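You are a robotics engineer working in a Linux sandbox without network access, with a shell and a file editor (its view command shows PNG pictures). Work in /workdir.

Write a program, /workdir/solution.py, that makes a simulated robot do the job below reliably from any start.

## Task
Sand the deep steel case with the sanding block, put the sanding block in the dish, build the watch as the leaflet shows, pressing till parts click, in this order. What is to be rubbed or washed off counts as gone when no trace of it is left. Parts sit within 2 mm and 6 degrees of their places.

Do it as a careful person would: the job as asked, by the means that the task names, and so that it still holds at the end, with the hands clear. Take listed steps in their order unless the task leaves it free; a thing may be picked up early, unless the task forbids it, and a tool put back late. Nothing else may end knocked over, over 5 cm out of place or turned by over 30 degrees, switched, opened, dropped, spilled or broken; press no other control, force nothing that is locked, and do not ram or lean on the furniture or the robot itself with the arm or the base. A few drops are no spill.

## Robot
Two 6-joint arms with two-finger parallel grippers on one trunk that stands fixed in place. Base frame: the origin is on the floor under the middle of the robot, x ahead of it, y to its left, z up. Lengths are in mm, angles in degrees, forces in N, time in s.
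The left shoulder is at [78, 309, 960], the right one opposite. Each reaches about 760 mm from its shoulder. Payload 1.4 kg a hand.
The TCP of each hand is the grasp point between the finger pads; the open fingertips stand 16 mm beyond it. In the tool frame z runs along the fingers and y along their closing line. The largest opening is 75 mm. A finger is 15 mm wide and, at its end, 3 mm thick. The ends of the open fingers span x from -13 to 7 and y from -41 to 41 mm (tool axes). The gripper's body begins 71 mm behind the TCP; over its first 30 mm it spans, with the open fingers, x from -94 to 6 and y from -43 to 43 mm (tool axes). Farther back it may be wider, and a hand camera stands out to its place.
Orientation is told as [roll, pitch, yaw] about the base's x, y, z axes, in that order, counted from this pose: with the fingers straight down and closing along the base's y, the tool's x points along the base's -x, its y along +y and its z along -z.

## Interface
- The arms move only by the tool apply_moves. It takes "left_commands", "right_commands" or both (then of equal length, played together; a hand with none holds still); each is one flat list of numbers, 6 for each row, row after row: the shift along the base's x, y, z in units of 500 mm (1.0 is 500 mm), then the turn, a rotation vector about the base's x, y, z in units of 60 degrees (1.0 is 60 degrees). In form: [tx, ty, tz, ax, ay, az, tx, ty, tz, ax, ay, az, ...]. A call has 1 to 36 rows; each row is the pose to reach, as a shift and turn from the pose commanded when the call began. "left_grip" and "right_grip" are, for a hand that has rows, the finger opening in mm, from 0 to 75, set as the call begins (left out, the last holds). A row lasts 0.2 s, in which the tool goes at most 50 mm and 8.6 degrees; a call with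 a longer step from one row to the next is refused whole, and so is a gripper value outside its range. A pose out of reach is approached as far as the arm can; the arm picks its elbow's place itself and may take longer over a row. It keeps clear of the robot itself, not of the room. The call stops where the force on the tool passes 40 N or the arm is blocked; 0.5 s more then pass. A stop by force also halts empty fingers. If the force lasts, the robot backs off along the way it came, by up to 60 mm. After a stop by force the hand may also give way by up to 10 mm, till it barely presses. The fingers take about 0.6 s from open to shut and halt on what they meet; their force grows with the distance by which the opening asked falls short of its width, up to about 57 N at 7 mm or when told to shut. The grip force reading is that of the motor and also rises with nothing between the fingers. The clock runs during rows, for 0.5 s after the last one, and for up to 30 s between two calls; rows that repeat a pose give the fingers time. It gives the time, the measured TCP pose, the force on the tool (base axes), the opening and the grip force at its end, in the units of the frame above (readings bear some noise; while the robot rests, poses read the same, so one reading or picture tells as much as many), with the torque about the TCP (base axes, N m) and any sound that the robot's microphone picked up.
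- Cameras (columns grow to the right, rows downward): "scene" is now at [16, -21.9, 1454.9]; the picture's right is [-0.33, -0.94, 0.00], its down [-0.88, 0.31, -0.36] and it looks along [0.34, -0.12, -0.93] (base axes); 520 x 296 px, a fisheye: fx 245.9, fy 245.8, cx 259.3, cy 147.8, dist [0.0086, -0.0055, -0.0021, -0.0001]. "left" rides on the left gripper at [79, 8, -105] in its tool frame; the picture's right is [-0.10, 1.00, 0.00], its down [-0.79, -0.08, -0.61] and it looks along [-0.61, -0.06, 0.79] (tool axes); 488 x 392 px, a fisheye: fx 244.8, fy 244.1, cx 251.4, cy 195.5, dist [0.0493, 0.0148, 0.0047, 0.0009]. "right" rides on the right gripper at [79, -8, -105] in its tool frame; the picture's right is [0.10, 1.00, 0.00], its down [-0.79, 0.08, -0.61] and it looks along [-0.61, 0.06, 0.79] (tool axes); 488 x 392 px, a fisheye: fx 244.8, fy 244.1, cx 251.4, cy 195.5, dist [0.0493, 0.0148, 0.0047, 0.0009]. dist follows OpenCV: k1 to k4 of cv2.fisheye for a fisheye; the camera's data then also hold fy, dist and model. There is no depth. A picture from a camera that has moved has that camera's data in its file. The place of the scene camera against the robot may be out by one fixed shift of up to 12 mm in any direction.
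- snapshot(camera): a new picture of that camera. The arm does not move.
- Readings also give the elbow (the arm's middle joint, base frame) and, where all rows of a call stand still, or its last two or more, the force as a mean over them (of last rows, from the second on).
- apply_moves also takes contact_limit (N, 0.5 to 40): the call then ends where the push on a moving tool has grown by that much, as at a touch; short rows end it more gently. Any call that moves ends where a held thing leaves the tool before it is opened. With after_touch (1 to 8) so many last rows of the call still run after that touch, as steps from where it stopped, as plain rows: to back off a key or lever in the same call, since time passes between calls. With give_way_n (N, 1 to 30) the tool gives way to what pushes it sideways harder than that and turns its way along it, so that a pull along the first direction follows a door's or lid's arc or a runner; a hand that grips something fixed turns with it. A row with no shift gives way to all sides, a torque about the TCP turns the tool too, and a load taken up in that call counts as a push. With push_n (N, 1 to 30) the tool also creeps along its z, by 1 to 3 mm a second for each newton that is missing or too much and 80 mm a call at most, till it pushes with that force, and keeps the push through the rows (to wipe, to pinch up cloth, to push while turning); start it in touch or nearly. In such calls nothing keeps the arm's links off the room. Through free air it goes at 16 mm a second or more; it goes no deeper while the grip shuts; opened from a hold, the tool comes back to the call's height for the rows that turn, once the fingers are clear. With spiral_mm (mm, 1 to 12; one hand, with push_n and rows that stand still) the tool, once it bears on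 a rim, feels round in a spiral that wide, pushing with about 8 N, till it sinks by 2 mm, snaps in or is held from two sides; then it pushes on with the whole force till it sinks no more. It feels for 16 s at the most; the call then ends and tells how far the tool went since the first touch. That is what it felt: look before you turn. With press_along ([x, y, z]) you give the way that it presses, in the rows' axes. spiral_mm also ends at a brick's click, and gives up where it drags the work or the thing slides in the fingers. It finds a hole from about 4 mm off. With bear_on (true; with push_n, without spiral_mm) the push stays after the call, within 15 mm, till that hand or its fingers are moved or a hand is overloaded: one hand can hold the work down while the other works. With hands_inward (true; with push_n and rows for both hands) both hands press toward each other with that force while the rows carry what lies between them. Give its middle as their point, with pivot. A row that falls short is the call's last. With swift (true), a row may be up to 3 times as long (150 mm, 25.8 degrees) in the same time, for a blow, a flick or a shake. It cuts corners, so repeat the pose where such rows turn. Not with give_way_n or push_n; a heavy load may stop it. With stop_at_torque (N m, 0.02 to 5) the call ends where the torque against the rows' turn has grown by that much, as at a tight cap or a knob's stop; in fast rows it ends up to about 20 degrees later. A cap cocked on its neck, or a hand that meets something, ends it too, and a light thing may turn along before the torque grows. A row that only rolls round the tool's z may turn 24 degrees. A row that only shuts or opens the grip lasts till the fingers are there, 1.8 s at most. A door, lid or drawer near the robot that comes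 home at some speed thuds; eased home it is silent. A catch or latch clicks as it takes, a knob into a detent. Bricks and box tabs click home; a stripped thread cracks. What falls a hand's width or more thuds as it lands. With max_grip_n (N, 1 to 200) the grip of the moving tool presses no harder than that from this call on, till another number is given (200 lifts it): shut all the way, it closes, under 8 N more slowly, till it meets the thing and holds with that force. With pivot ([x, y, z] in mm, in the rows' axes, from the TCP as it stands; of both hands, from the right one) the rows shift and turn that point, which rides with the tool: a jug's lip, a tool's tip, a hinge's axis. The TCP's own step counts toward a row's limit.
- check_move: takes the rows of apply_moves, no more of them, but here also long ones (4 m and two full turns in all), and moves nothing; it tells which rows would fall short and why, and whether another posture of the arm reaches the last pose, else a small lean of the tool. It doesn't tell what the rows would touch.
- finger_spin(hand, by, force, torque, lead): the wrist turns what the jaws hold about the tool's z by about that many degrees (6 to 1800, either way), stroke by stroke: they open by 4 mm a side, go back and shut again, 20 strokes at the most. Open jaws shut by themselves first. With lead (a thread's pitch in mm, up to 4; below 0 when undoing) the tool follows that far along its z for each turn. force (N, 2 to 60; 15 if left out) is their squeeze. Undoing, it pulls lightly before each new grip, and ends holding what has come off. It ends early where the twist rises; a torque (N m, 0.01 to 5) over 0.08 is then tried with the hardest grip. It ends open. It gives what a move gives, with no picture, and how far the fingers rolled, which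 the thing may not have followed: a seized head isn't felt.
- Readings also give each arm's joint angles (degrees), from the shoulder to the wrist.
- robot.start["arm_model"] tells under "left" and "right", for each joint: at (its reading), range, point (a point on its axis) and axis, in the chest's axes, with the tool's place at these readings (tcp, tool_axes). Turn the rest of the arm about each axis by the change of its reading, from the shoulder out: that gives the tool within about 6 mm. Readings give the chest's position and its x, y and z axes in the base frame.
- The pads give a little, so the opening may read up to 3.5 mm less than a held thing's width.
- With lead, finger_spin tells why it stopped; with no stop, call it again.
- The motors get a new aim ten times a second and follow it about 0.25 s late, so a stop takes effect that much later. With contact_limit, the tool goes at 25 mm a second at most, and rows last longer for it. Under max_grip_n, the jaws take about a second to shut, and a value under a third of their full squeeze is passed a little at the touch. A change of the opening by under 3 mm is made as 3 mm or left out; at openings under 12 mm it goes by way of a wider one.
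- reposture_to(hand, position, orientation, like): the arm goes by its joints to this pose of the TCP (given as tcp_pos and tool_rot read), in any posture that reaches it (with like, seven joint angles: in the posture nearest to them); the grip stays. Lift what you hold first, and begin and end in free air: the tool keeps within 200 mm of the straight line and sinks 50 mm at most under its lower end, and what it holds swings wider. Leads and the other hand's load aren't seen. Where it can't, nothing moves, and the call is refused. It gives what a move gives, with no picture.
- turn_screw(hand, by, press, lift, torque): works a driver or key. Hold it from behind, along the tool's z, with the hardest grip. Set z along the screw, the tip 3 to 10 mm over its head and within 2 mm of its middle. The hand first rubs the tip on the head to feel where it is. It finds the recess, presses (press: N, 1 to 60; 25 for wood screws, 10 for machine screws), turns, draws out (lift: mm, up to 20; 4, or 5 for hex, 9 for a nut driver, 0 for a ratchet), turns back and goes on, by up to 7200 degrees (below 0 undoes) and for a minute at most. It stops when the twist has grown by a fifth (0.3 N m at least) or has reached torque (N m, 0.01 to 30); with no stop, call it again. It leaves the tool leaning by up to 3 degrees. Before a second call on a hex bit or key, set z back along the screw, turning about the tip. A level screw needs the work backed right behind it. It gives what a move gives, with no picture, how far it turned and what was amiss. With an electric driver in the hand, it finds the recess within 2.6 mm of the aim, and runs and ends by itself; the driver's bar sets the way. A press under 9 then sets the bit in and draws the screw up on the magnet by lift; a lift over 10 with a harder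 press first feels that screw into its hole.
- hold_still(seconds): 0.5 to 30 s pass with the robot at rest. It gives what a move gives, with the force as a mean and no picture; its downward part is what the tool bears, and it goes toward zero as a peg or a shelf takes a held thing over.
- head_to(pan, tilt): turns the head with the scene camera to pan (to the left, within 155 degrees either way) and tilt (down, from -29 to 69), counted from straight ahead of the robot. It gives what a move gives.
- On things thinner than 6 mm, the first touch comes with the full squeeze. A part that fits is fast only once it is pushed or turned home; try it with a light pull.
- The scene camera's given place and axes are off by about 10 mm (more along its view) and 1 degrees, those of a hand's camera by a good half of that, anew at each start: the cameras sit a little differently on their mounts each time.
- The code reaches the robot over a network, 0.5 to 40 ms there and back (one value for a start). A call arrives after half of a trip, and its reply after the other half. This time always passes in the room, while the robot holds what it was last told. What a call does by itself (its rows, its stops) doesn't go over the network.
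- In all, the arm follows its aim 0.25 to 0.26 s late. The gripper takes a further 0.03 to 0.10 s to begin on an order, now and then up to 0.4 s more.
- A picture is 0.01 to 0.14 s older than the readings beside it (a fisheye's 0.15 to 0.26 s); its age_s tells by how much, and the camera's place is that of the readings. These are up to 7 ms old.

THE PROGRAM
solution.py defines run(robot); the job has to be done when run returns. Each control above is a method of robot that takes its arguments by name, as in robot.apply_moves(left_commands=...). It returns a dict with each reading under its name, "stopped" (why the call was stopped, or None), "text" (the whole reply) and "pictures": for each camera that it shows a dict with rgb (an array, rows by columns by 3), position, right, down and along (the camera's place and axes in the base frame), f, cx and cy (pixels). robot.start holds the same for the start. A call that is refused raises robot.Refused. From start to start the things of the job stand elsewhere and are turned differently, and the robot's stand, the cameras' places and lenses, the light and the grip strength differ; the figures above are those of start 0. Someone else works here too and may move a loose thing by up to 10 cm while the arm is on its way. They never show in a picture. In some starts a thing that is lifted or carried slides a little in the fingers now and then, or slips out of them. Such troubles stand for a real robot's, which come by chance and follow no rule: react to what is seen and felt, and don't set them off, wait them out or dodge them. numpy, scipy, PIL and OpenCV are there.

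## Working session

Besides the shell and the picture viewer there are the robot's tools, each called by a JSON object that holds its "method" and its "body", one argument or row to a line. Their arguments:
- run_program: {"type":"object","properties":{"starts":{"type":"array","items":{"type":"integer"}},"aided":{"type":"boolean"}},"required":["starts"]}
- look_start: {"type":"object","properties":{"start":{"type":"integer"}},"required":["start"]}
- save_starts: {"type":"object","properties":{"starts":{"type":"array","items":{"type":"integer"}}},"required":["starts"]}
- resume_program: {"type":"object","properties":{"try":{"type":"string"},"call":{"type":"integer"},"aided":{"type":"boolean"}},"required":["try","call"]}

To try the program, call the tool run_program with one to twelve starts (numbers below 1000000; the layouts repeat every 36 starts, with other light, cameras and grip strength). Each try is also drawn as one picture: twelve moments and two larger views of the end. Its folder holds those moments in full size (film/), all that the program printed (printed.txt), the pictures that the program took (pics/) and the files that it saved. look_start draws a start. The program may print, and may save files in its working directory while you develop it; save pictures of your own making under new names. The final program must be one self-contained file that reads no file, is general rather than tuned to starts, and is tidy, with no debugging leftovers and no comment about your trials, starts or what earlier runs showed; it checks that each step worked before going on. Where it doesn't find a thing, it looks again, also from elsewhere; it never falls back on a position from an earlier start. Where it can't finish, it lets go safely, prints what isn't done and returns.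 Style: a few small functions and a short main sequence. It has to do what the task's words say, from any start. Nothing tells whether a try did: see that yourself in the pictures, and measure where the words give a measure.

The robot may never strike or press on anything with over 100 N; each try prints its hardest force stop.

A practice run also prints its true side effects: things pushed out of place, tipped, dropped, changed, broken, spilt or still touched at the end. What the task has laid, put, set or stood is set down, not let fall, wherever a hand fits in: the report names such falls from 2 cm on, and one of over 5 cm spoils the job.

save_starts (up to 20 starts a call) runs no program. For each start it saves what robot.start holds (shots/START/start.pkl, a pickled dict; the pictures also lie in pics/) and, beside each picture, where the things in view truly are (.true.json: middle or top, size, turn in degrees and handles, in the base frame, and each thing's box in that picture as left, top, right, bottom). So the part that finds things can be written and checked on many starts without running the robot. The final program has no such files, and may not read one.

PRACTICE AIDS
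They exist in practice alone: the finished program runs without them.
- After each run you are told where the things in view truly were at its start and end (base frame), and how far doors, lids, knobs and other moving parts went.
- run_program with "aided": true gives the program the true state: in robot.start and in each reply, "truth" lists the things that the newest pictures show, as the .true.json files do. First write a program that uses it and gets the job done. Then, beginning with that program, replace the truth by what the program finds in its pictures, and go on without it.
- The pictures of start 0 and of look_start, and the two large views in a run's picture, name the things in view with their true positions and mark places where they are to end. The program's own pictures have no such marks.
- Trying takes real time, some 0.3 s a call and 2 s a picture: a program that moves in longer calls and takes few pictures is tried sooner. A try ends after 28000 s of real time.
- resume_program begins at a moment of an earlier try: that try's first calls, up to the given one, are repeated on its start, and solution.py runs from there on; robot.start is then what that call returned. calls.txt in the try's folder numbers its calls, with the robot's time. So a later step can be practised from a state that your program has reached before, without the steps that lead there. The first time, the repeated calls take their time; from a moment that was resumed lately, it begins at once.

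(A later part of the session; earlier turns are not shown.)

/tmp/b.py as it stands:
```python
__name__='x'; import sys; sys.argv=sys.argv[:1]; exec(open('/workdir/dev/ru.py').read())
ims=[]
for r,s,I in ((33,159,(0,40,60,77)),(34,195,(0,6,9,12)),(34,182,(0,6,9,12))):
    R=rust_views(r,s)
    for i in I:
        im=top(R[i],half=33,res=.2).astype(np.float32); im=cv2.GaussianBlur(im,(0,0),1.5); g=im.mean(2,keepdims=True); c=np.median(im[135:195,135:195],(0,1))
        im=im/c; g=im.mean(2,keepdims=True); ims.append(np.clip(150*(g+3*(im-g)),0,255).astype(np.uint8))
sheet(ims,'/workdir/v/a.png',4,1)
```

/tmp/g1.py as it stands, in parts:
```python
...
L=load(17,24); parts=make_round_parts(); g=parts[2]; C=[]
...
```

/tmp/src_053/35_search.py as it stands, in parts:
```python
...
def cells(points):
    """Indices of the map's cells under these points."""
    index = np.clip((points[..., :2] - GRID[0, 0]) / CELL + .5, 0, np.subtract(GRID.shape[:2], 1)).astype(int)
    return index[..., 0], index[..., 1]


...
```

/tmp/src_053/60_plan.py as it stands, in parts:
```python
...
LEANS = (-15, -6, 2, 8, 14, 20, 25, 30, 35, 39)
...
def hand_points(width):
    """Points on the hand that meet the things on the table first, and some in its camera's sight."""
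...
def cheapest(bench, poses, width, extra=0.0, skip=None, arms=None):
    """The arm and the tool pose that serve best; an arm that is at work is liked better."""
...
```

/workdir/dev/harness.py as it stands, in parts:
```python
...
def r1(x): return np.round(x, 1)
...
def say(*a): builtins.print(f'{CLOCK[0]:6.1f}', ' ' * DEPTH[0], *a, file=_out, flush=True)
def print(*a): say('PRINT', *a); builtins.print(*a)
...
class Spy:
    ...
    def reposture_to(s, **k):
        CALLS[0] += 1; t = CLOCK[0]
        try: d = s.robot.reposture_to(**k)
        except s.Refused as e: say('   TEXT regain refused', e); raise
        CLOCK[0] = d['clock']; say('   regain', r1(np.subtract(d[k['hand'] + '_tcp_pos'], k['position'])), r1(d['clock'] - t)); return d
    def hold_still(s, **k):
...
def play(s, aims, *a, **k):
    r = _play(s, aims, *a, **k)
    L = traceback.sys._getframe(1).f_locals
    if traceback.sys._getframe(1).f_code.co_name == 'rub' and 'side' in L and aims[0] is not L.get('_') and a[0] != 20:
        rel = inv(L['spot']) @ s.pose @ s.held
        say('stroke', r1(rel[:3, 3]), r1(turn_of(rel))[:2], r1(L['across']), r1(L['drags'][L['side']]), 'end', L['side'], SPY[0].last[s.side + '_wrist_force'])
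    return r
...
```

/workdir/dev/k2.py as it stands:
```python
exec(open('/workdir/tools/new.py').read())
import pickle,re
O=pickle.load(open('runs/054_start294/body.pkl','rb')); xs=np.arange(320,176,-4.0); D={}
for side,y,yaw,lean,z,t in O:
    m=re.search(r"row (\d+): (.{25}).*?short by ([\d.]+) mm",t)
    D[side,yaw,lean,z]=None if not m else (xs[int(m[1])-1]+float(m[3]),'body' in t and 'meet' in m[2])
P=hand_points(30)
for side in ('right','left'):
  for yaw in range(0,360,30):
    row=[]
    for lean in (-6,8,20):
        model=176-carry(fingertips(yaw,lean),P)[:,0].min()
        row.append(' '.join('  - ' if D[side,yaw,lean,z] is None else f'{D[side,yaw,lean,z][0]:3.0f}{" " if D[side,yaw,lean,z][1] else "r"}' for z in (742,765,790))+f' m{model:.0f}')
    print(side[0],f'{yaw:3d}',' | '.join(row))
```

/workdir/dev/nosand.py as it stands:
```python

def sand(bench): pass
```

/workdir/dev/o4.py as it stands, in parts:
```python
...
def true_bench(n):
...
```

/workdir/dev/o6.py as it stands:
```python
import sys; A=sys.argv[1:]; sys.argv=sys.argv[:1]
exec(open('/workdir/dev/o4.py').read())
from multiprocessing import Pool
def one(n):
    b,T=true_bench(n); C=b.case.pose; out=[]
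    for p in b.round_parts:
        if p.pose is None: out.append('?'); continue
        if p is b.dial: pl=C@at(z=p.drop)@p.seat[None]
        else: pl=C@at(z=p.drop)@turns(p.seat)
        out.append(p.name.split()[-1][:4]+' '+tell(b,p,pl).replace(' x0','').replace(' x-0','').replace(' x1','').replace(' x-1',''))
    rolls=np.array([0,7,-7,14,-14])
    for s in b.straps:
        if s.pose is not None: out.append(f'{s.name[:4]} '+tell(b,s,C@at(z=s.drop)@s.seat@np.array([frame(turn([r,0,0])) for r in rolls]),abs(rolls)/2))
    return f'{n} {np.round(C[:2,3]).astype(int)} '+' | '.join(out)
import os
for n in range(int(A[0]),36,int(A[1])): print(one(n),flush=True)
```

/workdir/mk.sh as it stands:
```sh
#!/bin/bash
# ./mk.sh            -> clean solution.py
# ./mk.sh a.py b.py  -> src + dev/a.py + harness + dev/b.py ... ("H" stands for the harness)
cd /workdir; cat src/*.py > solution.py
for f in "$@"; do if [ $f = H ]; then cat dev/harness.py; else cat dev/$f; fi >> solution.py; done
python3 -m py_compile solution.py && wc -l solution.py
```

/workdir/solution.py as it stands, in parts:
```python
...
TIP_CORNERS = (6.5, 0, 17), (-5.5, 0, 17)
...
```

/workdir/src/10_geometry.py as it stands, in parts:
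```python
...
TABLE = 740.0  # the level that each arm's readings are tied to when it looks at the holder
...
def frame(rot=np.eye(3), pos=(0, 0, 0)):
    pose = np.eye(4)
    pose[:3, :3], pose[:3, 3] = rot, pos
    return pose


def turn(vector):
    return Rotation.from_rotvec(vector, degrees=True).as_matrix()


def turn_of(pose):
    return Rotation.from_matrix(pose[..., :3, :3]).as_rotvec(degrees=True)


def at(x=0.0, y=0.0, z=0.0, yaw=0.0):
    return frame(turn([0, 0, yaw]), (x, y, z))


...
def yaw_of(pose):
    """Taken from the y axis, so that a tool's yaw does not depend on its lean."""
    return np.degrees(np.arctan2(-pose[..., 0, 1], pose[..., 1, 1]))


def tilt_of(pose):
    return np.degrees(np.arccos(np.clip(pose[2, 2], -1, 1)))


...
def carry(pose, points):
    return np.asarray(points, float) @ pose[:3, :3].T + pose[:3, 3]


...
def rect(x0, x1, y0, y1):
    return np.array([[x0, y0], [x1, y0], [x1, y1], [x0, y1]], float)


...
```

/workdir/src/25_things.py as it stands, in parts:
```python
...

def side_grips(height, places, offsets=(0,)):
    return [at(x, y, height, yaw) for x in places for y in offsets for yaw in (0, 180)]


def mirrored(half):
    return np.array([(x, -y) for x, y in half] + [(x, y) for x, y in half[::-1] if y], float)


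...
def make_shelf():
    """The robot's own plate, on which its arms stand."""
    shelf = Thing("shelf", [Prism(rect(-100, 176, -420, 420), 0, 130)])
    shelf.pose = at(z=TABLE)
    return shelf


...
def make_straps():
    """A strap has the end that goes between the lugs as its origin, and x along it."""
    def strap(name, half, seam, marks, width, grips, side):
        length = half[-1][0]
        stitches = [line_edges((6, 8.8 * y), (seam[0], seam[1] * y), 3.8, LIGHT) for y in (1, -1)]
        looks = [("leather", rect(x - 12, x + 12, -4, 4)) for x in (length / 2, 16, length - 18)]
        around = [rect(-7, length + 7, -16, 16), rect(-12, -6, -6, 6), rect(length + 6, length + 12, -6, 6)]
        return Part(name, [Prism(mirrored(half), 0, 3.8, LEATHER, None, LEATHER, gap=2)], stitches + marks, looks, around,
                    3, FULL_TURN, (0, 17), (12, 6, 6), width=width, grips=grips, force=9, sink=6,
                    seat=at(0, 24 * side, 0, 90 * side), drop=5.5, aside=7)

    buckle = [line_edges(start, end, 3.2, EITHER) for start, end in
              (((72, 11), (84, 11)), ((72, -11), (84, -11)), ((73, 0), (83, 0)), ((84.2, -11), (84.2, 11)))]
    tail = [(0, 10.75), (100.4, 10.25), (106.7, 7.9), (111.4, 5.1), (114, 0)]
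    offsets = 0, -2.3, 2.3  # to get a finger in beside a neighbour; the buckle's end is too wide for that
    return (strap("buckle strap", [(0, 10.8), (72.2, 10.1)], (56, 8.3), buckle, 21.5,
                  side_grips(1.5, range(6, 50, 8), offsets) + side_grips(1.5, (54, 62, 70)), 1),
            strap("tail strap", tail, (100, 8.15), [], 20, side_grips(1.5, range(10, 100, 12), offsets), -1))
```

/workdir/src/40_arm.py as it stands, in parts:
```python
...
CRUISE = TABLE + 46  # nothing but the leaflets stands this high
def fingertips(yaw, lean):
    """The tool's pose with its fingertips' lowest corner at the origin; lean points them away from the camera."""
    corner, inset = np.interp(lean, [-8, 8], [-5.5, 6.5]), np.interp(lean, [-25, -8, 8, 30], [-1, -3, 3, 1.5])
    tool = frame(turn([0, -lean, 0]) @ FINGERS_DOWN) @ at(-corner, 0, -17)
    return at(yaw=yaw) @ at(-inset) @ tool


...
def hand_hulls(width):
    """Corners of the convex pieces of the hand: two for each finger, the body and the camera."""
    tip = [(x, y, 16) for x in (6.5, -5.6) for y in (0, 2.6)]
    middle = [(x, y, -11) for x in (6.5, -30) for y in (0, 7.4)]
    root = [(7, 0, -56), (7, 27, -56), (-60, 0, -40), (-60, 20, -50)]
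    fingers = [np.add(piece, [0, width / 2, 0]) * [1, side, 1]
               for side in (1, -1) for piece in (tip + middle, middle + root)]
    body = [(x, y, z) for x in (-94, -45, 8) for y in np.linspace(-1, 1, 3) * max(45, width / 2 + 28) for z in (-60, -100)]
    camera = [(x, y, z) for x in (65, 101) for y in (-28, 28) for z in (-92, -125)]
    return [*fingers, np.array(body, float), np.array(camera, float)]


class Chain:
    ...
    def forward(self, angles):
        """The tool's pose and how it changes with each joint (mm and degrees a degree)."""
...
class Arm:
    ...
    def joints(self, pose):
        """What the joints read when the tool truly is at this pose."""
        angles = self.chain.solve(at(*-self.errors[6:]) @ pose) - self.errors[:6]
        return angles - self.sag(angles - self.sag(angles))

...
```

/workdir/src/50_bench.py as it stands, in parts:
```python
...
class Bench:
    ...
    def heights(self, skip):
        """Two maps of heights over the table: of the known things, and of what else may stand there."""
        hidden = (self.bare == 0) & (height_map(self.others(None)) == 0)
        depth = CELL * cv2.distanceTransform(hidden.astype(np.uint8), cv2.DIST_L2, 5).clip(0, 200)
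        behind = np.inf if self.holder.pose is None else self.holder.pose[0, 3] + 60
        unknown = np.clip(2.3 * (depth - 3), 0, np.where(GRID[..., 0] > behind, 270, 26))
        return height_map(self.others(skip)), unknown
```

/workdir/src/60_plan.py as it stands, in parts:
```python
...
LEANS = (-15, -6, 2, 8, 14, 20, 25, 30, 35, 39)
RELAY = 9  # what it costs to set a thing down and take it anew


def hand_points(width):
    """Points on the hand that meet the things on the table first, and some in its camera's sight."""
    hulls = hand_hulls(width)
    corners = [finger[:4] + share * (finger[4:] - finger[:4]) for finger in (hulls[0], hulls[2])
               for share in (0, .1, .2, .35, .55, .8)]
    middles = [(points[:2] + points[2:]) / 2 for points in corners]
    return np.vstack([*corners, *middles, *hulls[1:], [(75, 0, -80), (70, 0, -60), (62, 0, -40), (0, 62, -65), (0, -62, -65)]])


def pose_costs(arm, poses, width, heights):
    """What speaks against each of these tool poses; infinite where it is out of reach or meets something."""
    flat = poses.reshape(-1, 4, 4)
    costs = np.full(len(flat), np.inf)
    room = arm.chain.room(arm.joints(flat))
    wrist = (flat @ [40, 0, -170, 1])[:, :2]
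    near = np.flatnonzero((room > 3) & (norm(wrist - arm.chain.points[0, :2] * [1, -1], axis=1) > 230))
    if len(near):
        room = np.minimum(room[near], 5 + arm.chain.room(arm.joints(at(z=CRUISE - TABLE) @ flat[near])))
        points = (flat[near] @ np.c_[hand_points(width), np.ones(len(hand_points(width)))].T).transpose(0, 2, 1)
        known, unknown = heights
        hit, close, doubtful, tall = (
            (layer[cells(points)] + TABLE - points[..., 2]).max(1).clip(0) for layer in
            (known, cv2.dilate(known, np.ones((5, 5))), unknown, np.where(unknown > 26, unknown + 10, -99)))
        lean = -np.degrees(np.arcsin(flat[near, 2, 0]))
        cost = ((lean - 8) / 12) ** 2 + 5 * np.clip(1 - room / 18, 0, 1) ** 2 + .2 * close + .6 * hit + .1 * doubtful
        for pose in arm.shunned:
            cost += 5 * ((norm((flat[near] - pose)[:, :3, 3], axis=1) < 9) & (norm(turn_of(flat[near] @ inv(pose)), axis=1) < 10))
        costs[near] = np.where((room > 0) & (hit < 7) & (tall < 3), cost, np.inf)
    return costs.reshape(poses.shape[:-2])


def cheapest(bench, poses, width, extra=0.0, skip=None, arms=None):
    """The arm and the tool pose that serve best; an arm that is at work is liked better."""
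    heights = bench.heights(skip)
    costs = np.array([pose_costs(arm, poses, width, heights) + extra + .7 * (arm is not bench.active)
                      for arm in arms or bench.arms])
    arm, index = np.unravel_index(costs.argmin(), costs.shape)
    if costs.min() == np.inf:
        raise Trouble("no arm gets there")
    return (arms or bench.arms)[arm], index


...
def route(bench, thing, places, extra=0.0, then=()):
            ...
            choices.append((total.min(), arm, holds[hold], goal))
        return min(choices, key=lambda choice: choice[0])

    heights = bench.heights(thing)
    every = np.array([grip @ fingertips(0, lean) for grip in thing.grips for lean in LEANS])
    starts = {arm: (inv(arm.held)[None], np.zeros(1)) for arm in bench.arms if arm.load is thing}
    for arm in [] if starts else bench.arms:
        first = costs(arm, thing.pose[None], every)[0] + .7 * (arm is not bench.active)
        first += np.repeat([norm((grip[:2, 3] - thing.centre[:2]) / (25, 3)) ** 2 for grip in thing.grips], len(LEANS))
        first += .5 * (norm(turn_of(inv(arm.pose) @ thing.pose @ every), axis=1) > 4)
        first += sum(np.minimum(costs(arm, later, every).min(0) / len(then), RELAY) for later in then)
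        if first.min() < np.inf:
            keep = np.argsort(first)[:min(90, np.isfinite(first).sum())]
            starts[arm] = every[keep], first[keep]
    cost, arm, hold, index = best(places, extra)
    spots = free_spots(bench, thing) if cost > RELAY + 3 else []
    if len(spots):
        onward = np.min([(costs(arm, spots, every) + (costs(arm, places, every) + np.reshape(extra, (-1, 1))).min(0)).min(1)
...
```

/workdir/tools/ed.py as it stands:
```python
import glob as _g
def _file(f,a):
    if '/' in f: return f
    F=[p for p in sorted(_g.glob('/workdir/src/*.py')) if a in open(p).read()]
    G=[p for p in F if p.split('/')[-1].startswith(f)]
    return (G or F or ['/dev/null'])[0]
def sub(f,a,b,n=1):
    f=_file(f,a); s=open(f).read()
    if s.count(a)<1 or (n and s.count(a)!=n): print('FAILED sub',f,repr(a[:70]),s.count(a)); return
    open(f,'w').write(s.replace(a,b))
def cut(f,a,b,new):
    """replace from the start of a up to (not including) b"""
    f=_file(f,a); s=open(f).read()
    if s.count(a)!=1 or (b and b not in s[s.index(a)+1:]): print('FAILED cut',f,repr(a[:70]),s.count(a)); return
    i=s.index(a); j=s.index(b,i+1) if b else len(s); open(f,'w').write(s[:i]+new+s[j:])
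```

```bash
cd /workdir; cat > /tmp/e2.py <<'E'
exec(open('tools/ed.py').read())
sub('25','rect(-100, 176, -420, 420)','rect(-100, 160, -420, 420)')
cut('60','def hand_points(','def cheapest(','''def hand_points(width):
    """Points on the hand that meet the things on the table first, and some in its camera's sight."""
    hulls = hand_hulls(width)
    corners = [finger[:4] + share * (finger[4:] - finger[:4]) for finger in (hulls[0], hulls[2])
               for share in (0, .1, .2, .35, .55, .8)]
    middles = [(points[:2] + points[2:]) / 2 for points in corners]
    sight, rail = [(75, 0, -80), (70, 0, -60), (62, 0, -40)], [(0, 53, -65), (0, -53, -65)]
    return np.vstack([*corners, *middles, *hulls[1:], sight, rail])


def pose_costs(arm, poses, width, heights):
    """What speaks against each of these tool poses; infinite where it is out of reach or meets something."""
    def hand_at(tools):
        return np.einsum("nij,pj->npi", tools[:, :3, :3], hand_points(width)) + tools[:, None, :3, 3]

    flat = poses.reshape(-1, 4, 4)
    costs, angles = np.full(len(flat), np.inf), arm.joints(flat)
    room = arm.chain.room(angles)
    wrist = (flat @ [40, 0, -170, 1])[:, :2]
    near = np.flatnonzero((room > 3) & (norm(wrist - arm.chain.points[0, :2] * [1, -1], axis=1) > 230))
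    if len(near):
        flat, (known, unknown) = flat[near], heights
        room = np.minimum(room[near], 5 + arm.chain.room(arm.joints(at(z=CRUISE - TABLE) @ flat)))
        points, as_read = hand_at(flat), hand_at(arm.chain.forward(angles[near])[0])
        off_shelf = np.maximum(as_read[..., 0] - SHELF_EDGE, as_read[..., 2] - SHELF_TOP).min(1)
        hit, close, doubtful, tall = (
            (layer[cells(points)] + TABLE - points[..., 2]).max(1).clip(0) for layer in
            (known, cv2.dilate(known, np.ones((5, 5))), unknown, np.where(unknown > 26, unknown + 10, -99)))
        lean = -np.degrees(np.arcsin(flat[:, 2, 0]))
        cost = ((lean - 8) / 12) ** 2 + 5 * np.clip(1 - room / 18, 0, 1) ** 2 + 6 * np.clip(1 - off_shelf / 9, 0, 1)
        cost += .2 * close + .6 * hit + .1 * doubtful
        for pose in arm.shunned:
            cost += 5 * ((norm((flat - pose)[:, :3, 3], axis=1) < 9) & (norm(turn_of(flat @ inv(pose)), axis=1) < 10))
        costs[near] = np.where((room > 0) & (off_shelf > 0) & (hit < 7) & (tall < 3), cost, np.inf)
    return costs.reshape(poses.shape[:-2])


''')
sub('60','''RELAY = 9  # what it costs to set a thing down and take it anew
''','''RELAY = 9  # what it costs to set a thing down and take it anew
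SHELF_EDGE, SHELF_TOP = 172, 870  # by its own readings, the robot keeps its hands before or over its shelf
''')
E
python3 /tmp/e2.py && ./mk.sh && python3 dev/o6.py 0 1 > /tmp/o6.txt; grep -n "NONE\|RELAY\| c[4-9]" /tmp/o6.txt | cut -c1-220
```

```text
1668 solution.py
1:0 [ 570 -100] ring r l35 x-3 c5 e42/66 | dial r l25 c2 e44/36 | glas r l30 x-4 c3 e47/73 | beze r l20 x-4 c1 e48/46 | buck r l20 x26 c1 e103/44 | tail r l14 x54 c0 e100/42
4:3 [570  50] ring l l20 x-4 c1 e51/36 | dial l l20 x3 c1 e47/36 | ? | beze l l25 c2 e99/54 | buck r l14 c0 RELAY | tail r l20 x66 c1 e92/40
7:6 [420 100] ring l l8 x3 c0 e116/91 | dial l l8 x3 c0 e126/90 | glas l l8 x3 c0 e128/91 | beze l l8 x3 c0 e138/91 | buck NONE | tail l l8 x61 c0 e69/74
19:18 [470 -50] ring r l14 x-4 c0 e44/68 | dial r l8 c0 e71/62 | glas r l8 c0 e41/66 | beze r l8 c0 e79/62 | buck r l8 c0 RELAY | tail r l8 x55 c0 e123/81
20:19 [570 -50] ring l l8 c0 RELAY | dial l l8 c0 RELAY | glas l l2 c0 RELAY | beze r l25 x-4 c3 e39/54 | buck r l14 x18 c0 e52/40 | tail r l2 x71 c0 e96/39
24:23 [470   0] ring l l8 x3 c0 e81/47 | dial l l8 x3 c0 e80/47 | glas l l8 x3 c0 e100/47 | beze l l8 x-3 c0 e102/47 | buck r l14 c0 RELAY | tail r l8 x55 c0 e108/72
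25:24 [470 100] ring l l8 x3 c0 e112/74 | dial l l8 x3 c0 e120/73 | glas l l8 x3 c0 e125/74 | beze l l8 x3 c0 e134/73 | buck l l-6 x44 c4 e30/93 | tail l l8 x61 c0 e83/53
33:32 [ 420 -100] ring l l20 c1 e113/53 | dial r l8 x3 c0 e44/90 | glas r l8 x3 c0 e53/89 | beze r l8 x3 c0 e72/89 | buck r l-15 x51 c9 e130/37 | tail r l8 x55 c0 e137/103
35:34 [470 -50] ring l l20 x4 c1 e108/55 | dial r l8 x3 c0 e41/61 | glas l l20 x4 c1 e126/51 | beze r l2 c0 e50/55 | buck r l8 c0 RELAY | tail r l8 x55 c0 e121/81
```

```bash
cd /workdir; cat > dev/k3.py <<'E'
import sys; A=sys.argv[1:]; sys.argv=sys.argv[:1]
exec(open('/workdir/dev/o4.py').read())
np.set_printoptions(precision=0,suppress=True,linewidth=200)
for n in map(int,A):
    b,T=true_bench(n); s=b.buckle; print(n,'buckle',s.pose[:3,3],yaw_of(s.pose),tilt_of(s.pose), T['buckle strap']['tilt'])
    H=b.heights(s); W=s.width+9
    for arm in b.arms:
        rows=[]
        for g in s.grips:
            if abs(g[1,3])>0: continue
            for lean in LEANS:
                p=s.pose@g@fingertips(0,lean); a=arm.joints(p); room=arm.chain.room(a)
                if room<3: continue
                rd=arm.chain.forward(a)[0]; P=hand_points(W); ar=carry(rd,P); off=np.maximum(ar[:,0]-172,ar[:,2]-870).min(); pts=carry(p,P)
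                hit=(H[0][cells(pts)]+TABLE-pts[:,2]).max()
                rows.append((off-3*max(hit,0),g[0,3],yaw_of(p),lean,room,off,hit,(rd-p)[0,3],pose_costs(arm,p[None],W,H)[0]))
        for r in sorted(rows,reverse=True)[:7]: print('  ',arm.side,'x %.0f yaw %.0f lean %.0f room %.0f off %.0f hit %.0f dx %.0f cost %.1f'%r[1:])
E
python3 dev/k3.py 6 32 5
```

```text
6 buckle [233. -39. 741.] -83.41367896358938 11.862583609716435 10
   left x 70 yaw -83 lean -15 room 20 off -3 hit -7 dx -5 cost inf
   left x 70 yaw -83 lean -6 room 38 off -3 hit -6 dx -5 cost inf
   left x 70 yaw -83 lean 2 room 53 off -4 hit -5 dx -4 cost inf
   left x 70 yaw -83 lean 8 room 63 off -4 hit -6 dx -4 cost inf
   left x 70 yaw -83 lean 14 room 73 off -5 hit -6 dx -4 cost inf
   left x 70 yaw -83 lean 35 room 48 off -5 hit -6 dx -3 cost inf
   left x 70 yaw -83 lean 30 room 53 off -5 hit -6 dx -3 cost inf
   right x 70 yaw 97 lean 39 room 16 off -3 hit -6 dx -1 cost inf
   right x 70 yaw 97 lean 35 room 19 off -4 hit -6 dx -1 cost inf
   right x 62 yaw 97 lean 39 room 17 off -4 hit -0 dx -1 cost inf
   right x 70 yaw 97 lean 30 room 22 off -4 hit -6 dx -1 cost inf
   right x 62 yaw 97 lean 35 room 20 off -4 hit -0 dx -1 cost inf
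   right x 70 yaw 97 lean 25 room 25 off -5 hit -6 dx -2 cost inf
   right x 70 yaw 97 lean 14 room 34 off -5 hit -3 dx -3 cost inf
32 buckle [ 174. -398.  740.] -1.000000000000003 0.0 0
   right x 62 yaw -1 lean -15 room 47 off 4 hit -2 dx -3 cost 8.9
   right x 70 yaw -1 lean -15 room 49 off 3 hit -2 dx -3 cost 10.2
   right x 54 yaw -1 lean -15 room 45 off 3 hit -2 dx -3 cost 9.4
   right x 46 yaw -1 lean -15 room 43 off -5 hit -2 dx -3 cost inf
   right x 38 yaw -1 lean -15 room 41 off -13 hit -2 dx -3 cost inf
   right x 62 yaw -1 lean -6 room 38 off -10 hit 9 dx -2 cost inf
   right x 70 yaw -1 lean -6 room 40 off -10 hit 9 dx -2 cost inf
5 buckle [204. -88. 740.] -1.000000000000003 0.0 0
   left x 70 yaw -1 lean -15 room 21 off 25 hit 6 dx -4 cost 8.5
   left x 30 yaw -1 lean -15 room 29 off 3 hit -2 dx -4 cost 7.6
   left x 22 yaw -1 lean -15 room 30 off -1 hit -2 dx -4 cost inf
   left x 62 yaw -1 lean -15 room 23 off 17 hit 6 dx -4 cost 8.5
   left x 38 yaw -1 lean -15 room 27 off 3 hit 2 dx -4 cost 9.7
   left x 14 yaw -1 lean -15 room 31 off -9 hit -2 dx -4 cost inf
   left x 54 yaw -1 lean -15 room 24 off 9 hit 6 dx -4 cost 8.7
   right x 70 yaw -1 lean -15 room 43 off 26 hit 6 dx -3 cost 8.5
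   right x 30 yaw -1 lean -15 room 49 off 3 hit -2 dx -3 cost 7.7
   right x 22 yaw -1 lean -15 room 50 off 0 hit -2 dx -3 cost 9.4
   right x 62 yaw -1 lean -15 room 45 off 18 hit 6 dx -3 cost 8.5
   right x 38 yaw -1 lean -15 room 48 off 3 hit 2 dx -3 cost 9.8
   right x 14 yaw -1 lean -15 room 51 off -8 hit -2 dx -3 cost inf
   right x 54 yaw -1 lean -15 room 46 off 10 hit 6 dx -3 cost 8.5
```

```bash
cd /workdir; cat > /tmp/e3.py <<'E'
exec(open('tools/ed.py').read())
cut('25','def side_grips(','def mirrored(','''def side_grips(height, places, ways=((0, 0),)):
    """Grips across a long thing; each way is a shift along the closing line and a roll."""
    return [at(x, y, height) @ frame(turn([roll, 0, 0])) @ at(yaw=yaw) for x in places for y, roll in ways for yaw in (0, 180)]


''')
cut('25','    offsets = 0, -2.3',None,'''    centred, shifted = [(0, 0), (0, 6), (0, -6)], [(2.3, 0), (-2.3, 0)]  # the buckle's end is too wide for a shift
    return (strap("buckle strap", [(0, 10.8), (72.2, 10.1)], (56, 8.3), buckle, 21.5,
                  side_grips(1.5, range(6, 72, 8), centred) + side_grips(1.5, range(6, 50, 8), shifted), 1),
            strap("tail strap", tail, (100, 8.15), [], 20, side_grips(1.5, range(10, 100, 12), [(0, 0), *shifted]), -1))
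''')
sub('60','''        first += np.repeat([norm((grip[:2, 3] - thing.centre[:2]) / (25, 3)) ** 2 for grip in thing.grips], len(LEANS))
''','''        first += np.repeat([norm((grip[:2, 3] - thing.centre[:2]) / (25, 3)) ** 2 + tilt_of(grip) / 3
                            for grip in thing.grips], len(LEANS))
''')
sub('60','6 * np.clip(1 - off_shelf / 9, 0, 1)','.5 * (8 - off_shelf).clip(0)')
sub('60','(off_shelf > 0)','(off_shelf > -6)')
sub('60','SHELF_EDGE, SHELF_TOP = 172, 870','SHELF_EDGE, SHELF_TOP = 172, 860')
sub('40','camera = [(x, y, z) for x in (65, 101) for y in (-28, 28) for z in (-92, -125)]','camera = [(x, y, z) for x in (65, 95) for y in (-28, 28) for z in (-94, -122)]')
E
python3 /tmp/e3.py && ./mk.sh && sed -i 's/ar\[:,2\]-870/ar[:,2]-860/' dev/k3.py && python3 dev/k3.py 6 32 5 | awk 'NR<40' | cut -c1-90 | grep -v inf; time python3 dev/o6.py 0 1 > /tmp/o6.txt; grep -o "^[0-9]* \|buck [^|]*" /tmp/o6.txt | paste - - | grep "NONE\|RELAY\| c[3-9]"; grep -c NONE /tmp/o6.txt
```

```text
1670 solution.py
6 buckle [233. -39. 741.] -83.41367896358938 11.862583609716435 10
   left x 70 yaw -84 lean -15 room 17 off 5 hit -5 dx -5 cost 4.0
   left x 70 yaw -84 lean -6 room 36 off 4 hit -5 dx -4 cost 2.9
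   left x 70 yaw -84 lean 2 room 50 off 4 hit -4 dx -4 cost 2.9
   left x 70 yaw -84 lean 8 room 60 off 4 hit -4 dx -4 cost 3.3
   left x 70 yaw -84 lean 14 room 70 off 3 hit -4 dx -3 cost 3.8
   left x 70 yaw -84 lean 20 room 68 off 3 hit -4 dx -3 cost 5.3
   left x 70 yaw -84 lean 25 room 61 off 3 hit -4 dx -3 cost 7.0
   right x 70 yaw 96 lean 39 room 21 off 9 hit -5 dx -1 cost 4.1
   right x 70 yaw 96 lean 35 room 24 off 8 hit -5 dx -1 cost 2.9
   right x 62 yaw 96 lean 39 room 22 off 8 hit -2 dx -1 cost 5.0
   right x 70 yaw 96 lean 30 room 27 off 7 hit -5 dx -1 cost 2.1
   right x 70 yaw 96 lean 25 room 30 off 7 hit -5 dx -2 cost 1.7
   right x 70 yaw 96 lean 20 room 34 off 6 hit -3 dx -2 cost 1.6
   right x 46 yaw 96 lean 35 room 26 off 6 hit -2 dx -1 cost 5.2
32 buckle [ 174. -398.  740.] -1.000000000000003 0.0 0
   right x 70 yaw -1 lean -15 room 49 off 14 hit -2 dx -3 cost 6.5
   right x 62 yaw -1 lean -15 room 47 off 11 hit -2 dx -3 cost 5.3
   right x 62 yaw -1 lean -15 room 45 off 10 hit -1 dx -3 cost 5.6
   right x 70 yaw -1 lean -15 room 47 off 10 hit -1 dx -3 cost 6.7
   right x 62 yaw -1 lean -15 room 49 off 10 hit -1 dx -3 cost 5.2
   right x 70 yaw -1 lean -15 room 49 off 10 hit -1 dx -3 cost 6.4
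   right x 54 yaw -1 lean -15 room 43 off 3 hit -1 dx -3 cost 7.7
5 buckle [204. -88. 740.] -1.000000000000003 0.0 0
   left x 70 yaw -1 lean -15 room 31 off 32 hit 4 dx -4 cost 7.1
   left x 70 yaw -1 lean -15 room 21 off 31 hit 6 dx -4 cost 8.5
   left x 62 yaw -1 lean -15 room 32 off 24 hit 4 dx -4 cost 7.2
   left x 38 yaw -1 lean -15 room 37 off 10 hit 1 dx -4 cost 4.5
   left x 30 yaw -1 lean -15 room 38 off 8 hit -1 dx -4 cost 3.8
   left x 38 yaw -1 lean -15 room 27 off 14 hit 2 dx -4 cost 5.8
   left x 30 yaw -1 lean -15 room 29 off 7 hit -2 dx -4 cost 4.1
   right x 70 yaw -1 lean -15 room 38 off 32 hit 4 dx -4 cost 7.1
   right x 70 yaw -1 lean -15 room 43 off 32 hit 6 dx -3 cost 8.5
   right x 62 yaw -1 lean -15 room 39 off 24 hit 4 dx -4 cost 7.2
   right x 30 yaw -1 lean -15 room 54 off 8 hit -1 dx -3 cost 3.9
   right x 30 yaw -1 lean -15 room 49 off 8 hit -2 dx -3 cost 3.7
   right x 30 yaw -1 lean -15 room 43 off 8 hit -1 dx -4 cost 3.6
3 	buck r l14 c0 RELAY 
5 	buck r l2 x71 c8 e120/38 
6 	buck l l2 x31 c4 e95/113 
18 	buck r l8 c0 RELAY 
23 	buck r l14 c0 RELAY 
32 	buck r l-15 x59 c6 e130/46 
34 	buck r l8 c0 RELAY 
0
real	1m38.612s
user	1m36.616s
sys	0m2.184s
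```

```bash
cd /workdir; cat > /tmp/e4.py <<'E'
exec(open('tools/ed.py').read())
sub('60','.2 * close + .6 * hit + .1 * doubtful','.2 * close + .3 * hit ** 2 + .1 * doubtful')
sub('/workdir/dev/harness.py','''    if traceback.sys._getframe(1).f_code.co_name == 'rub' and''','''    if traceback.sys._getframe(1).f_code.co_name == 'press' and a and a[0] != 15:
        say('  stage', L['force'], 'tip', r1(carry(inv(L['seat']) @ s.pose, TIP_CORNERS)[:, 2].min()), 'F', SPY[0].last[s.side + '_wrist_force'])
    if traceback.sys._getframe(1).f_code.co_name == 'rub' and''')
sub('/workdir/dev/harness.py',"say('   regain', r1(np.subtract(d[k['hand'] + '_tcp_pos'], k['position'])), r1(d['clock'] - t)); return d","m = np.subtract(d[k['hand'] + '_tcp_pos'], k['position'])\n        if norm(m) > 2.5 or d['clock'] - t > 1.5: say('   regain', r1(m), r1(d['clock'] - t))\n        return d")
E
python3 /tmp/e4.py && ./mk.sh nosand.py H && echo "CLOCK_LIMIT=2400" >> solution.py
```

```text
1864 solution.py
```

{"method": "run_program", "body": {
  "starts": [291,294,305,293,307,320],
  "aided": true
}}

```text
start 291: the program ran to its end; ended at 998 s after 600 calls; force stops 0; side effects: none; picture: runs/055_start291/film.png
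truly, at the start (base frame, mm): sanding block middle [475.0, 43.0, 751.0], turned 116.0 degrees; deep steel case middle [572.0, 50.0, 768.0], turned -90.0 degrees; dish top [567.0, -165.0, 744.0], turned 16.0 degrees; movement ring middle [564.0, 275.0, 759.0], turned -88.0 degrees; dial movement middle [567.0, 205.0, 760.0], turned -158.0 degrees; domed watch glass middle [508.0, 273.0, 759.0], turned -88.0 degrees; fluted bezel middle [511.0, 203.0, 760.0], turned -88.0 degrees; buckle strap middle [451.0, -238.0, 747.0], turned -69.0 degrees; tail strap middle [457.0, -152.0, 759.0], turned -77.0 degrees; strap rest middle [436.0, -158.0, 748.0], turned -77.0 degrees; dish middle [567.0, -165.0, 747.0], turned 16.0 degrees; watch parts board middle [538.0, 239.0, 749.0], turned -88.0 degrees; red tin middle [490.0, -395.0, 752.0], turned -80.0 degrees
truly, at the end (base frame, mm): sanding block middle [567.0, -166.0, 755.0], turned 106.0 degrees; deep steel case middle [572.0, 49.0, 768.0], turned -89.0 degrees; dish top [567.0, -165.0, 744.0], turned 16.0 degrees; dial movement middle [570.0, 50.0, 768.0], turned -107.0 degrees; domed watch glass middle [570.0, 49.0, 774.0], turned -53.0 degrees; fluted bezel middle [570.0, 49.0, 775.0], turned 35.0 degrees; buckle strap middle [573.0, 116.0, 764.0], turned -95.0 degrees; tail strap middle [568.0, -32.0, 764.0], turned -92.0 degrees; red tin middle [490.0, -395.0, 752.0], turned -80.0 degrees; parcel box left front ear middle [468.0, -492.0, 741.0], turned to -0.0 degrees (shut 90.0, open 0.0); parcel box inner wall middle [421.0, -620.0, 741.0], turned to 0.0 degrees (shut 90.0, open 0.0); parcel box wall top middle [446.0, -620.0, 741.0], turned to -0.0 degrees (shut 90.0, open 0.0); parcel box front wall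 middle [471.0, -620.0, 741.0], turned to -0.0 degrees (shut 90.0, open 0.0); strap rest middle [436.0, -158.0, 748.0], turned -77.0 degrees; parcel box left side middle [561.0, -492.0, 741.0], turned to 0.0 degrees (shut 90.0, open 0.0); watch parts board middle [535.0, 241.0, 749.0], turned -89.0 degrees
truly, parts that move: parcel box left front ear turns from 90 (shut) to 0 (open) degrees: -0 at the start, -0 to -0 on the way, -0 at the end; parcel box inner wall turns from 90 (shut) to 0 (open) degrees: 0 at the start, 0 to 0 on the way, 0 at the end; parcel box wall top turns from 90 (shut) to 0 (open) degrees: -0 at the start, -0 to -0 on the way, -0 at the end; parcel box left side turns from 90 (shut) to 0 (open) degrees: 0 at the start, 0 to 0 on the way, 0 at the end; parcel box front wall turns from 90 (shut) to 0 (open) degrees: -0 at the start, -0 to -0 on the way, -0 at the end; parcel box left back ear turns from 90 (shut) to 0 (open) degrees: 0 at the start, 0 to 0 on the way, 0 at the end; parcel box right front ear turns from 90 (shut) to 0 (open) degrees: -0 at the start, -0 to -0 on the way, -0 at the end; parcel box left lid wing turns from 90 (shut) to 0 (open) degrees: 0 at the start, 0 to 0 on the way, 0 at the end

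start 294: the program ran to its end; ended at 675 s after 418 calls; force stops 0; side effects: none; picture: runs/055_start294/film.png
truly, at the start (base frame, mm): sanding block middle [354.0, 69.0, 751.0], turned 73.0 degrees; deep steel case middle [422.0, 100.0, 768.0], turned -90.0 degrees; dish top [430.0, -125.0, 744.0], turned -90.0 degrees; movement ring middle [400.0, 319.0, 759.0], turned -122.0 degrees; dial movement middle [363.0, 260.0, 760.0], turned 168.0 degrees; domed watch glass middle [353.0, 349.0, 759.0], turned -122.0 degrees; fluted bezel middle [316.0, 289.0, 760.0], turned -122.0 degrees; buckle strap middle [237.0, -81.0, 748.0], turned 96.0 degrees; tail strap middle [322.0, -91.0, 759.0], turned -122.0 degrees; watch parts board middle [358.0, 304.0, 749.0], turned -122.0 degrees; strap rest middle [303.0, -81.0, 748.0], turned -122.0 degrees; dish middle [430.0, -125.0, 747.0], turned -90.0 degrees; watch leaflet middle [629.0, 94.0, 873.0], turned -80.0 degrees; red tin middle [340.0, -345.0, 752.0], turned -80.0 degrees; strap carton middle [460.0, -350.0, 749.0], turned -6.0 degrees
truly, at the end (base frame, mm): sanding block middle [430.0, -125.0, 755.0], turned 0.0 degrees; deep steel case middle [422.0, 101.0, 768.0], turned -89.0 degrees; dish top [430.0, -125.0, 744.0], turned -90.0 degrees; dial movement middle [420.0, 101.0, 768.0], turned -89.0 degrees; domed watch glass middle [419.0, 101.0, 774.0], turned -122.0 degrees; fluted bezel middle [419.0, 101.0, 775.0], turned -121.0 degrees; buckle strap middle [417.0, 167.0, 764.0], turned -87.0 degrees; tail strap middle [420.0, 20.0, 764.0], turned -90.0 degrees; parcel box left front ear middle [319.0, -442.0, 741.0], turned to -0.0 degrees (shut 90.0, open 0.0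); red tin middle [340.0, -345.0, 752.0], turned -80.0 degrees; watch parts board middle [358.0, 304.0, 749.0], turned -122.0 degrees; parcel box inner wall middle [271.0, -570.0, 741.0], turned to 0.0 degrees (shut 90.0, open 0.0); parcel box left side middle [411.0, -442.0, 741.0], turned to 0.0 degrees (shut 90.0, open 0.0); parcel box wall top middle [296.0, -570.0, 741.0], turned to -0.0 degrees (shut 90.0, open 0.0); parcel box front wall middle [321.0, -570.0, 741.0], turned to -0.0 degrees (shut 90.0, open 0.0); strap carton middle [460.0, -350.0, 749.0], turned -6.0 degrees
truly, parts that move: parcel box left front ear turns from 90 (shut) to 0 (open) degrees: -0 at the start, -0 to -0 on the way, -0 at the end; parcel box left side turns from 90 (shut) to 0 (open) degrees: 0 at the start, 0 to 0 on the way, 0 at the end; parcel box wall top turns from 90 (shut) to 0 (open) degrees: -0 at the start, -0 to -0 on the way, -0 at the end; parcel box front wall turns from 90 (shut) to 0 (open) degrees: -0 at the start, -0 to -0 on the way, -0 at the end; parcel box inner wall turns from 90 (shut) to 0 (open) degrees: 0 at the start, 0 to 0 on the way, 0 at the end; parcel box left back ear turns from 90 (shut) to 0 (open) degrees: 0 at the start, 0 to 0 on the way, 0 at the end

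start 305: the program ran to its end; ended at 1345 s after 782 calls; force stops 0; side effects: none; picture: runs/055_start305/film.png
truly, at the start (base frame, mm): sanding block middle [510.0, 44.0, 751.0], turned 124.0 degrees; deep steel case middle [572.0, 0.0, 768.0], turned -90.0 degrees; dish top [580.0, -225.0, 744.0], turned -90.0 degrees; movement ring middle [523.0, 236.0, 759.0], turned -57.0 degrees; dial movement middle [561.0, 177.0, 760.0], turned -127.0 degrees; domed watch glass middle [476.0, 205.0, 759.0], turned -57.0 degrees; fluted bezel middle [514.0, 147.0, 760.0], turned -57.0 degrees; buckle strap middle [466.0, -45.0, 742.0], turned -137.0 degrees; tail strap middle [467.0, -240.0, 759.0], turned -64.0 degrees; strap rest middle [448.0, -251.0, 748.0], turned -64.0 degrees; dish middle [580.0, -225.0, 747.0], turned -90.0 degrees; watch parts board middle [518.0, 191.0, 749.0], turned -57.0 degrees; red tin middle [490.0, -445.0, 752.0], turned -80.0 degrees
truly, at the end (base frame, mm): sanding block middle [578.0, -225.0, 755.0], turned 0.0 degrees; deep steel case middle [572.0, -1.0, 768.0], turned -82.0 degrees; dish top [580.0, -225.0, 744.0], turned -90.0 degrees; dial movement middle [569.0, -1.0, 768.0], turned -82.0 degrees; domed watch glass middle [570.0, -1.0, 774.0], turned 76.0 degrees; fluted bezel middle [570.0, -1.0, 775.0], turned 154.0 degrees; buckle strap middle [562.0, 65.0, 764.0], turned -84.0 degrees; tail strap middle [587.0, -80.0, 764.0], turned -75.0 degrees; red tin middle [490.0, -445.0, 752.0], turned -80.0 degrees; parcel box left front ear middle [468.0, -542.0, 741.0], turned to -0.0 degrees (shut 90.0, open 0.0); strap rest middle [448.0, -251.0, 748.0], turned -64.0 degrees; parcel box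 inner wall middle [421.0, -670.0, 741.0], turned to 0.0 degrees (shut 90.0, open 0.0); parcel box wall top middle [446.0, -670.0, 741.0], turned to -0.0 degrees (shut 90.0, open 0.0); parcel box front wall middle [471.0, -670.0, 741.0], turned to -0.0 degrees (shut 90.0, open 0.0); parcel box left side middle [561.0, -542.0, 741.0], turned to 0.0 degrees (shut 90.0, open 0.0); watch parts board middle [516.0, 192.0, 749.0], turned -57.0 degrees
truly, parts that move: parcel box left front ear turns from 90 (shut) to 0 (open) degrees: -0 at the start, -0 to -0 on the way, -0 at the end; parcel box inner wall turns from 90 (shut) to 0 (open) degrees: 0 at the start, 0 to 0 on the way, 0 at the end; parcel box wall top turns from 90 (shut) to 0 (open) degrees: -0 at the start, -0 to -0 on the way, -0 at the end; parcel box left side turns from 90 (shut) to 0 (open) degrees: 0 at the start, 0 to 0 on the way, 0 at the end; parcel box front wall turns from 90 (shut) to 0 (open) degrees: -0 at the start, -0 to -0 on the way, -0 at the end; parcel box left back ear turns from 90 (shut) to 0 (open) degrees: 0 at the start, 0 to 0 on the way, 0 at the end; parcel box left lid wing turns from 90 (shut) to 0 (open) degrees: 0 at the start, 0 to 0 on the way, 0 at the end
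the right arm can't reach

start 293: the program ran to its end; ended at 1873 s after 1140 calls; force stops 1, the hardest at 40 N; side effects: none; picture: runs/055_start293/film.png
truly, at the start (base frame, mm): sanding block middle [347.0, -32.0, 751.0], turned -97.0 degrees; deep steel case middle [422.0, -50.0, 768.0], turned -90.0 degrees; dish top [420.0, -249.0, 744.0], turned 4.0 degrees; movement ring middle [406.0, 166.0, 759.0], turned -76.0 degrees; dial movement middle [423.0, 98.0, 760.0], turned -146.0 degrees; domed watch glass middle [352.0, 153.0, 759.0], turned -76.0 degrees; fluted bezel middle [369.0, 85.0, 760.0], turned -76.0 degrees; buckle strap middle [247.0, -89.0, 742.0], turned 179.0 degrees; tail strap middle [312.0, -166.0, 759.0], turned -94.0 degrees; strap rest middle [290.0, -166.0, 748.0], turned -94.0 degrees; watch parts board middle [387.0, 125.0, 749.0], turned -76.0 degrees; dish middle [420.0, -249.0, 747.0], turned 4.0 degrees; watch leaflet middle [643.0, -121.0, 873.0], turned -80.0 degrees; red tin middle [340.0, -495.0, 752.0], turned -80.0 degrees
truly, at the end (base frame, mm): sanding block middle [420.0, -250.0, 755.0], turned -86.0 degrees; deep steel case middle [482.0, -36.0, 746.0], turned 42.0 degrees; dish top [420.0, -249.0, 744.0], turned 4.0 degrees; dial movement middle [483.0, -38.0, 746.0], turned -4.0 degrees; domed watch glass middle [483.0, -38.0, 752.0], turned -64.0 degrees; fluted bezel middle [388.0, -67.0, 756.0], turned -29.0 degrees; buckle strap middle [247.0, -89.0, 742.0], turned 179.0 degrees; tail strap middle [312.0, -166.0, 759.0], turned -94.0 degrees; red tin middle [340.0, -495.0, 752.0], turned -80.0 degrees; parcel box left front ear middle [318.0, -592.0, 741.0], turned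 to -0.0 degrees (shut 90.0, open 0.0); strap carton middle [460.0, -500.0, 749.0], turned -6.0 degrees; dish middle [420.0, -249.0, 747.0], turned 4.0 degrees; parcel box left side middle [411.0, -592.0, 741.0], turned to 0.0 degrees (shut 90.0, open 0.0); strap rest middle [290.0, -166.0, 748.0], turned -94.0 degrees; parcel box left back ear middle [501.0, -592.0, 741.0], turned to 0.0 degrees (shut 90.0, open 0.0); parcel box inner wall middle [271.0, -720.0, 741.0], turned to 0.0 degrees (shut 90.0, open 0.0)
truly, parts that move: parcel box left front ear turns from 90 (shut) to 0 (open) degrees: -0 at the start, -0 to -0 on the way, -0 at the end; parcel box left side turns from 90 (shut) to 0 (open) degrees: 0 at the start, 0 to 0 on the way, 0 at the end; parcel box left back ear turns from 90 (shut) to 0 (open) degrees: 0 at the start, 0 to 0 on the way, 0 at the end; parcel box inner wall turns from 90 (shut) to 0 (open) degrees: 0 at the start, 0 to 0 on the way, 0 at the end
the bezel did not click
the bezel did not click
the bezel did not click
the bezel is not to be seen
the bezel did not click
the bezel did not click
the right arm does not get to its place
the bezel did not click
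the fingers missed the bezel
the fingers missed the bezel
the right arm does not get to its place
the right arm does not get to its place
12 tries have failed; not done: fitting the bezel, fitting the buckle strap, fitting the tail strap, making sure that the block is still in the dish

start 307: the program ran to its end; ended at 1258 s after 747 calls; force stops 0; side effects: none; picture: runs/055_start307/film.png
truly, at the start (base frame, mm): sanding block middle [384.0, -10.0, 751.0], turned 52.0 degrees; deep steel case middle [572.0, -50.0, 768.0], turned -90.0 degrees; dish top [580.0, -275.0, 744.0], turned -90.0 degrees; movement ring middle [523.0, 194.0, 759.0], turned -104.0 degrees; dial movement middle [506.0, 126.0, 760.0], turned -174.0 degrees; domed watch glass middle [468.0, 208.0, 759.0], turned -104.0 degrees; fluted bezel middle [451.0, 140.0, 760.0], turned -104.0 degrees; buckle strap middle [481.0, -12.0, 742.0], turned 128.0 degrees; tail strap middle [455.0, -183.0, 759.0], turned -81.0 degrees; strap rest middle [434.0, -188.0, 748.0], turned -81.0 degrees; dish middle [580.0, -275.0, 747.0], turned -90.0 degrees; watch parts board middle [487.0, 167.0, 749.0], turned -104.0 degrees
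truly, at the end (base frame, mm): sanding block middle [580.0, -275.0, 755.0], turned -90.0 degrees; deep steel case middle [572.0, -51.0, 768.0], turned -90.0 degrees; dish top [580.0, -275.0, 744.0], turned -90.0 degrees; dial movement middle [570.0, -51.0, 768.0], turned -92.0 degrees; domed watch glass middle [570.0, -51.0, 774.0], turned -134.0 degrees; fluted bezel middle [570.0, -51.0, 775.0], turned -113.0 degrees; buckle strap middle [570.0, 15.0, 764.0], turned -90.0 degrees; tail strap middle [573.0, -132.0, 764.0], turned -87.0 degrees; red tin middle [490.0, -495.0, 752.0], turned -80.0 degrees; parcel box left front ear middle [468.0, -592.0, 741.0], turned to -0.0 degrees (shut 90.0, open 0.0); strap rest middle [434.0, -188.0, 748.0], turned -81.0 degrees; watch parts board middle [476.0, 183.0, 749.0], turned -112.0 degrees; parcel box inner wall middle [421.0, -720.0, 741.0], turned to 0.0 degrees (shut 90.0, open 0.0); parcel box left side middle [561.0, -592.0, 741.0], turned to 0.0 degrees (shut 90.0, open 0.0); dish middle [580.0, -275.0, 747.0], turned -90.0 degrees; strap carton middle [610.0, -500.0, 749.0], turned -6.0 degrees
truly, parts that move: parcel box left front ear turns from 90 (shut) to 0 (open) degrees: -0 at the start, -0 to -0 on the way, -0 at the end; parcel box inner wall turns from 90 (shut) to 0 (open) degrees: 0 at the start, 0 to 0 on the way, 0 at the end; parcel box left side turns from 90 (shut) to 0 (open) degrees: 0 at the start, 0 to 0 on the way, 0 at the end; parcel box wall top turns from 90 (shut) to 0 (open) degrees: -0 at the start, -0 to -0 on the way, -0 at the end; parcel box left back ear turns from 90 (shut) to 0 (open) degrees: 0 at the start, 0 to 0 on the way, 0 at the end
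the right arm does not get to its place

start 320: the program ran to its end; ended at 721 s after 466 calls; force stops 0; side effects: none; picture: runs/055_start320/film.png
truly, at the start (base frame, mm): sanding block middle [280.0, -110.0, 751.0], turned -155.0 degrees; deep steel case middle [422.0, -100.0, 768.0], turned -90.0 degrees; dish top [430.0, -325.0, 744.0], turned -90.0 degrees; movement ring middle [395.0, 139.0, 759.0], turned -70.0 degrees; dial movement middle [419.0, 74.0, 760.0], turned -140.0 degrees; domed watch glass middle [343.0, 120.0, 759.0], turned -70.0 degrees; fluted bezel middle [367.0, 54.0, 760.0], turned -70.0 degrees; buckle strap middle [217.0, -399.0, 742.0], turned 179.0 degrees; tail strap middle [316.0, -329.0, 759.0], turned -101.0 degrees; strap rest middle [294.0, -325.0, 748.0], turned -101.0 degrees; watch parts board middle [381.0, 97.0, 749.0], turned -70.0 degrees; dish middle [430.0, -325.0, 747.0], turned -90.0 degrees; watch leaflet middle [617.0, -68.0, 873.0], turned -96.0 degrees; red tin middle [340.0, -545.0, 752.0], turned -80.0 degrees; strap carton middle [460.0, -550.0, 749.0], turned -6.0 degrees
truly, at the end (base frame, mm): sanding block middle [430.0, -327.0, 755.0], turned -150.0 degrees; deep steel case middle [422.0, -100.0, 768.0], turned -91.0 degrees; dish top [430.0, -325.0, 744.0], turned -90.0 degrees; movement ring middle [419.0, -100.0, 767.0], turned -73.0 degrees; dial movement middle [419.0, -100.0, 768.0], turned -92.0 degrees; domed watch glass middle [419.0, -100.0, 774.0], turned -70.0 degrees; fluted bezel middle [419.0, -100.0, 775.0], turned -71.0 degrees; buckle strap middle [422.0, -34.0, 764.0], turned -93.0 degrees; tail strap middle [416.0, -181.0, 764.0], turned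 -92.0 degrees; strap rest middle [294.0, -325.0, 748.0], turned -101.0 degrees; red tin middle [340.0, -545.0, 752.0], turned -80.0 degrees; dish middle [430.0, -325.0, 747.0], turned -90.0 degrees; parcel box left front ear middle [318.0, -642.0, 741.0], turned to -0.0 degrees (shut 90.0, open 0.0); strap carton middle [460.0, -550.0, 749.0], turned -6.0 degrees; parcel box left side middle [411.0, -642.0, 741.0], turned to 0.0 degrees (shut 90.0, open 0.0); parcel box left back ear middle [501.0, -642.0, 741.0], turned to 0.0 degrees (shut 90.0, open 0.0)
truly, parts that move: parcel box left front ear turns from 90 (shut) to 0 (open) degrees: -0 at the start, -0 to -0 on the way, -0 at the end; parcel box left side turns from 90 (shut) to 0 (open) degrees: 0 at the start, 0 to 0 on the way, 0 at the end; parcel box left back ear turns from 90 (shut) to 0 (open) degrees: 0 at the start, 0 to 0 on the way, 0 at the end
```

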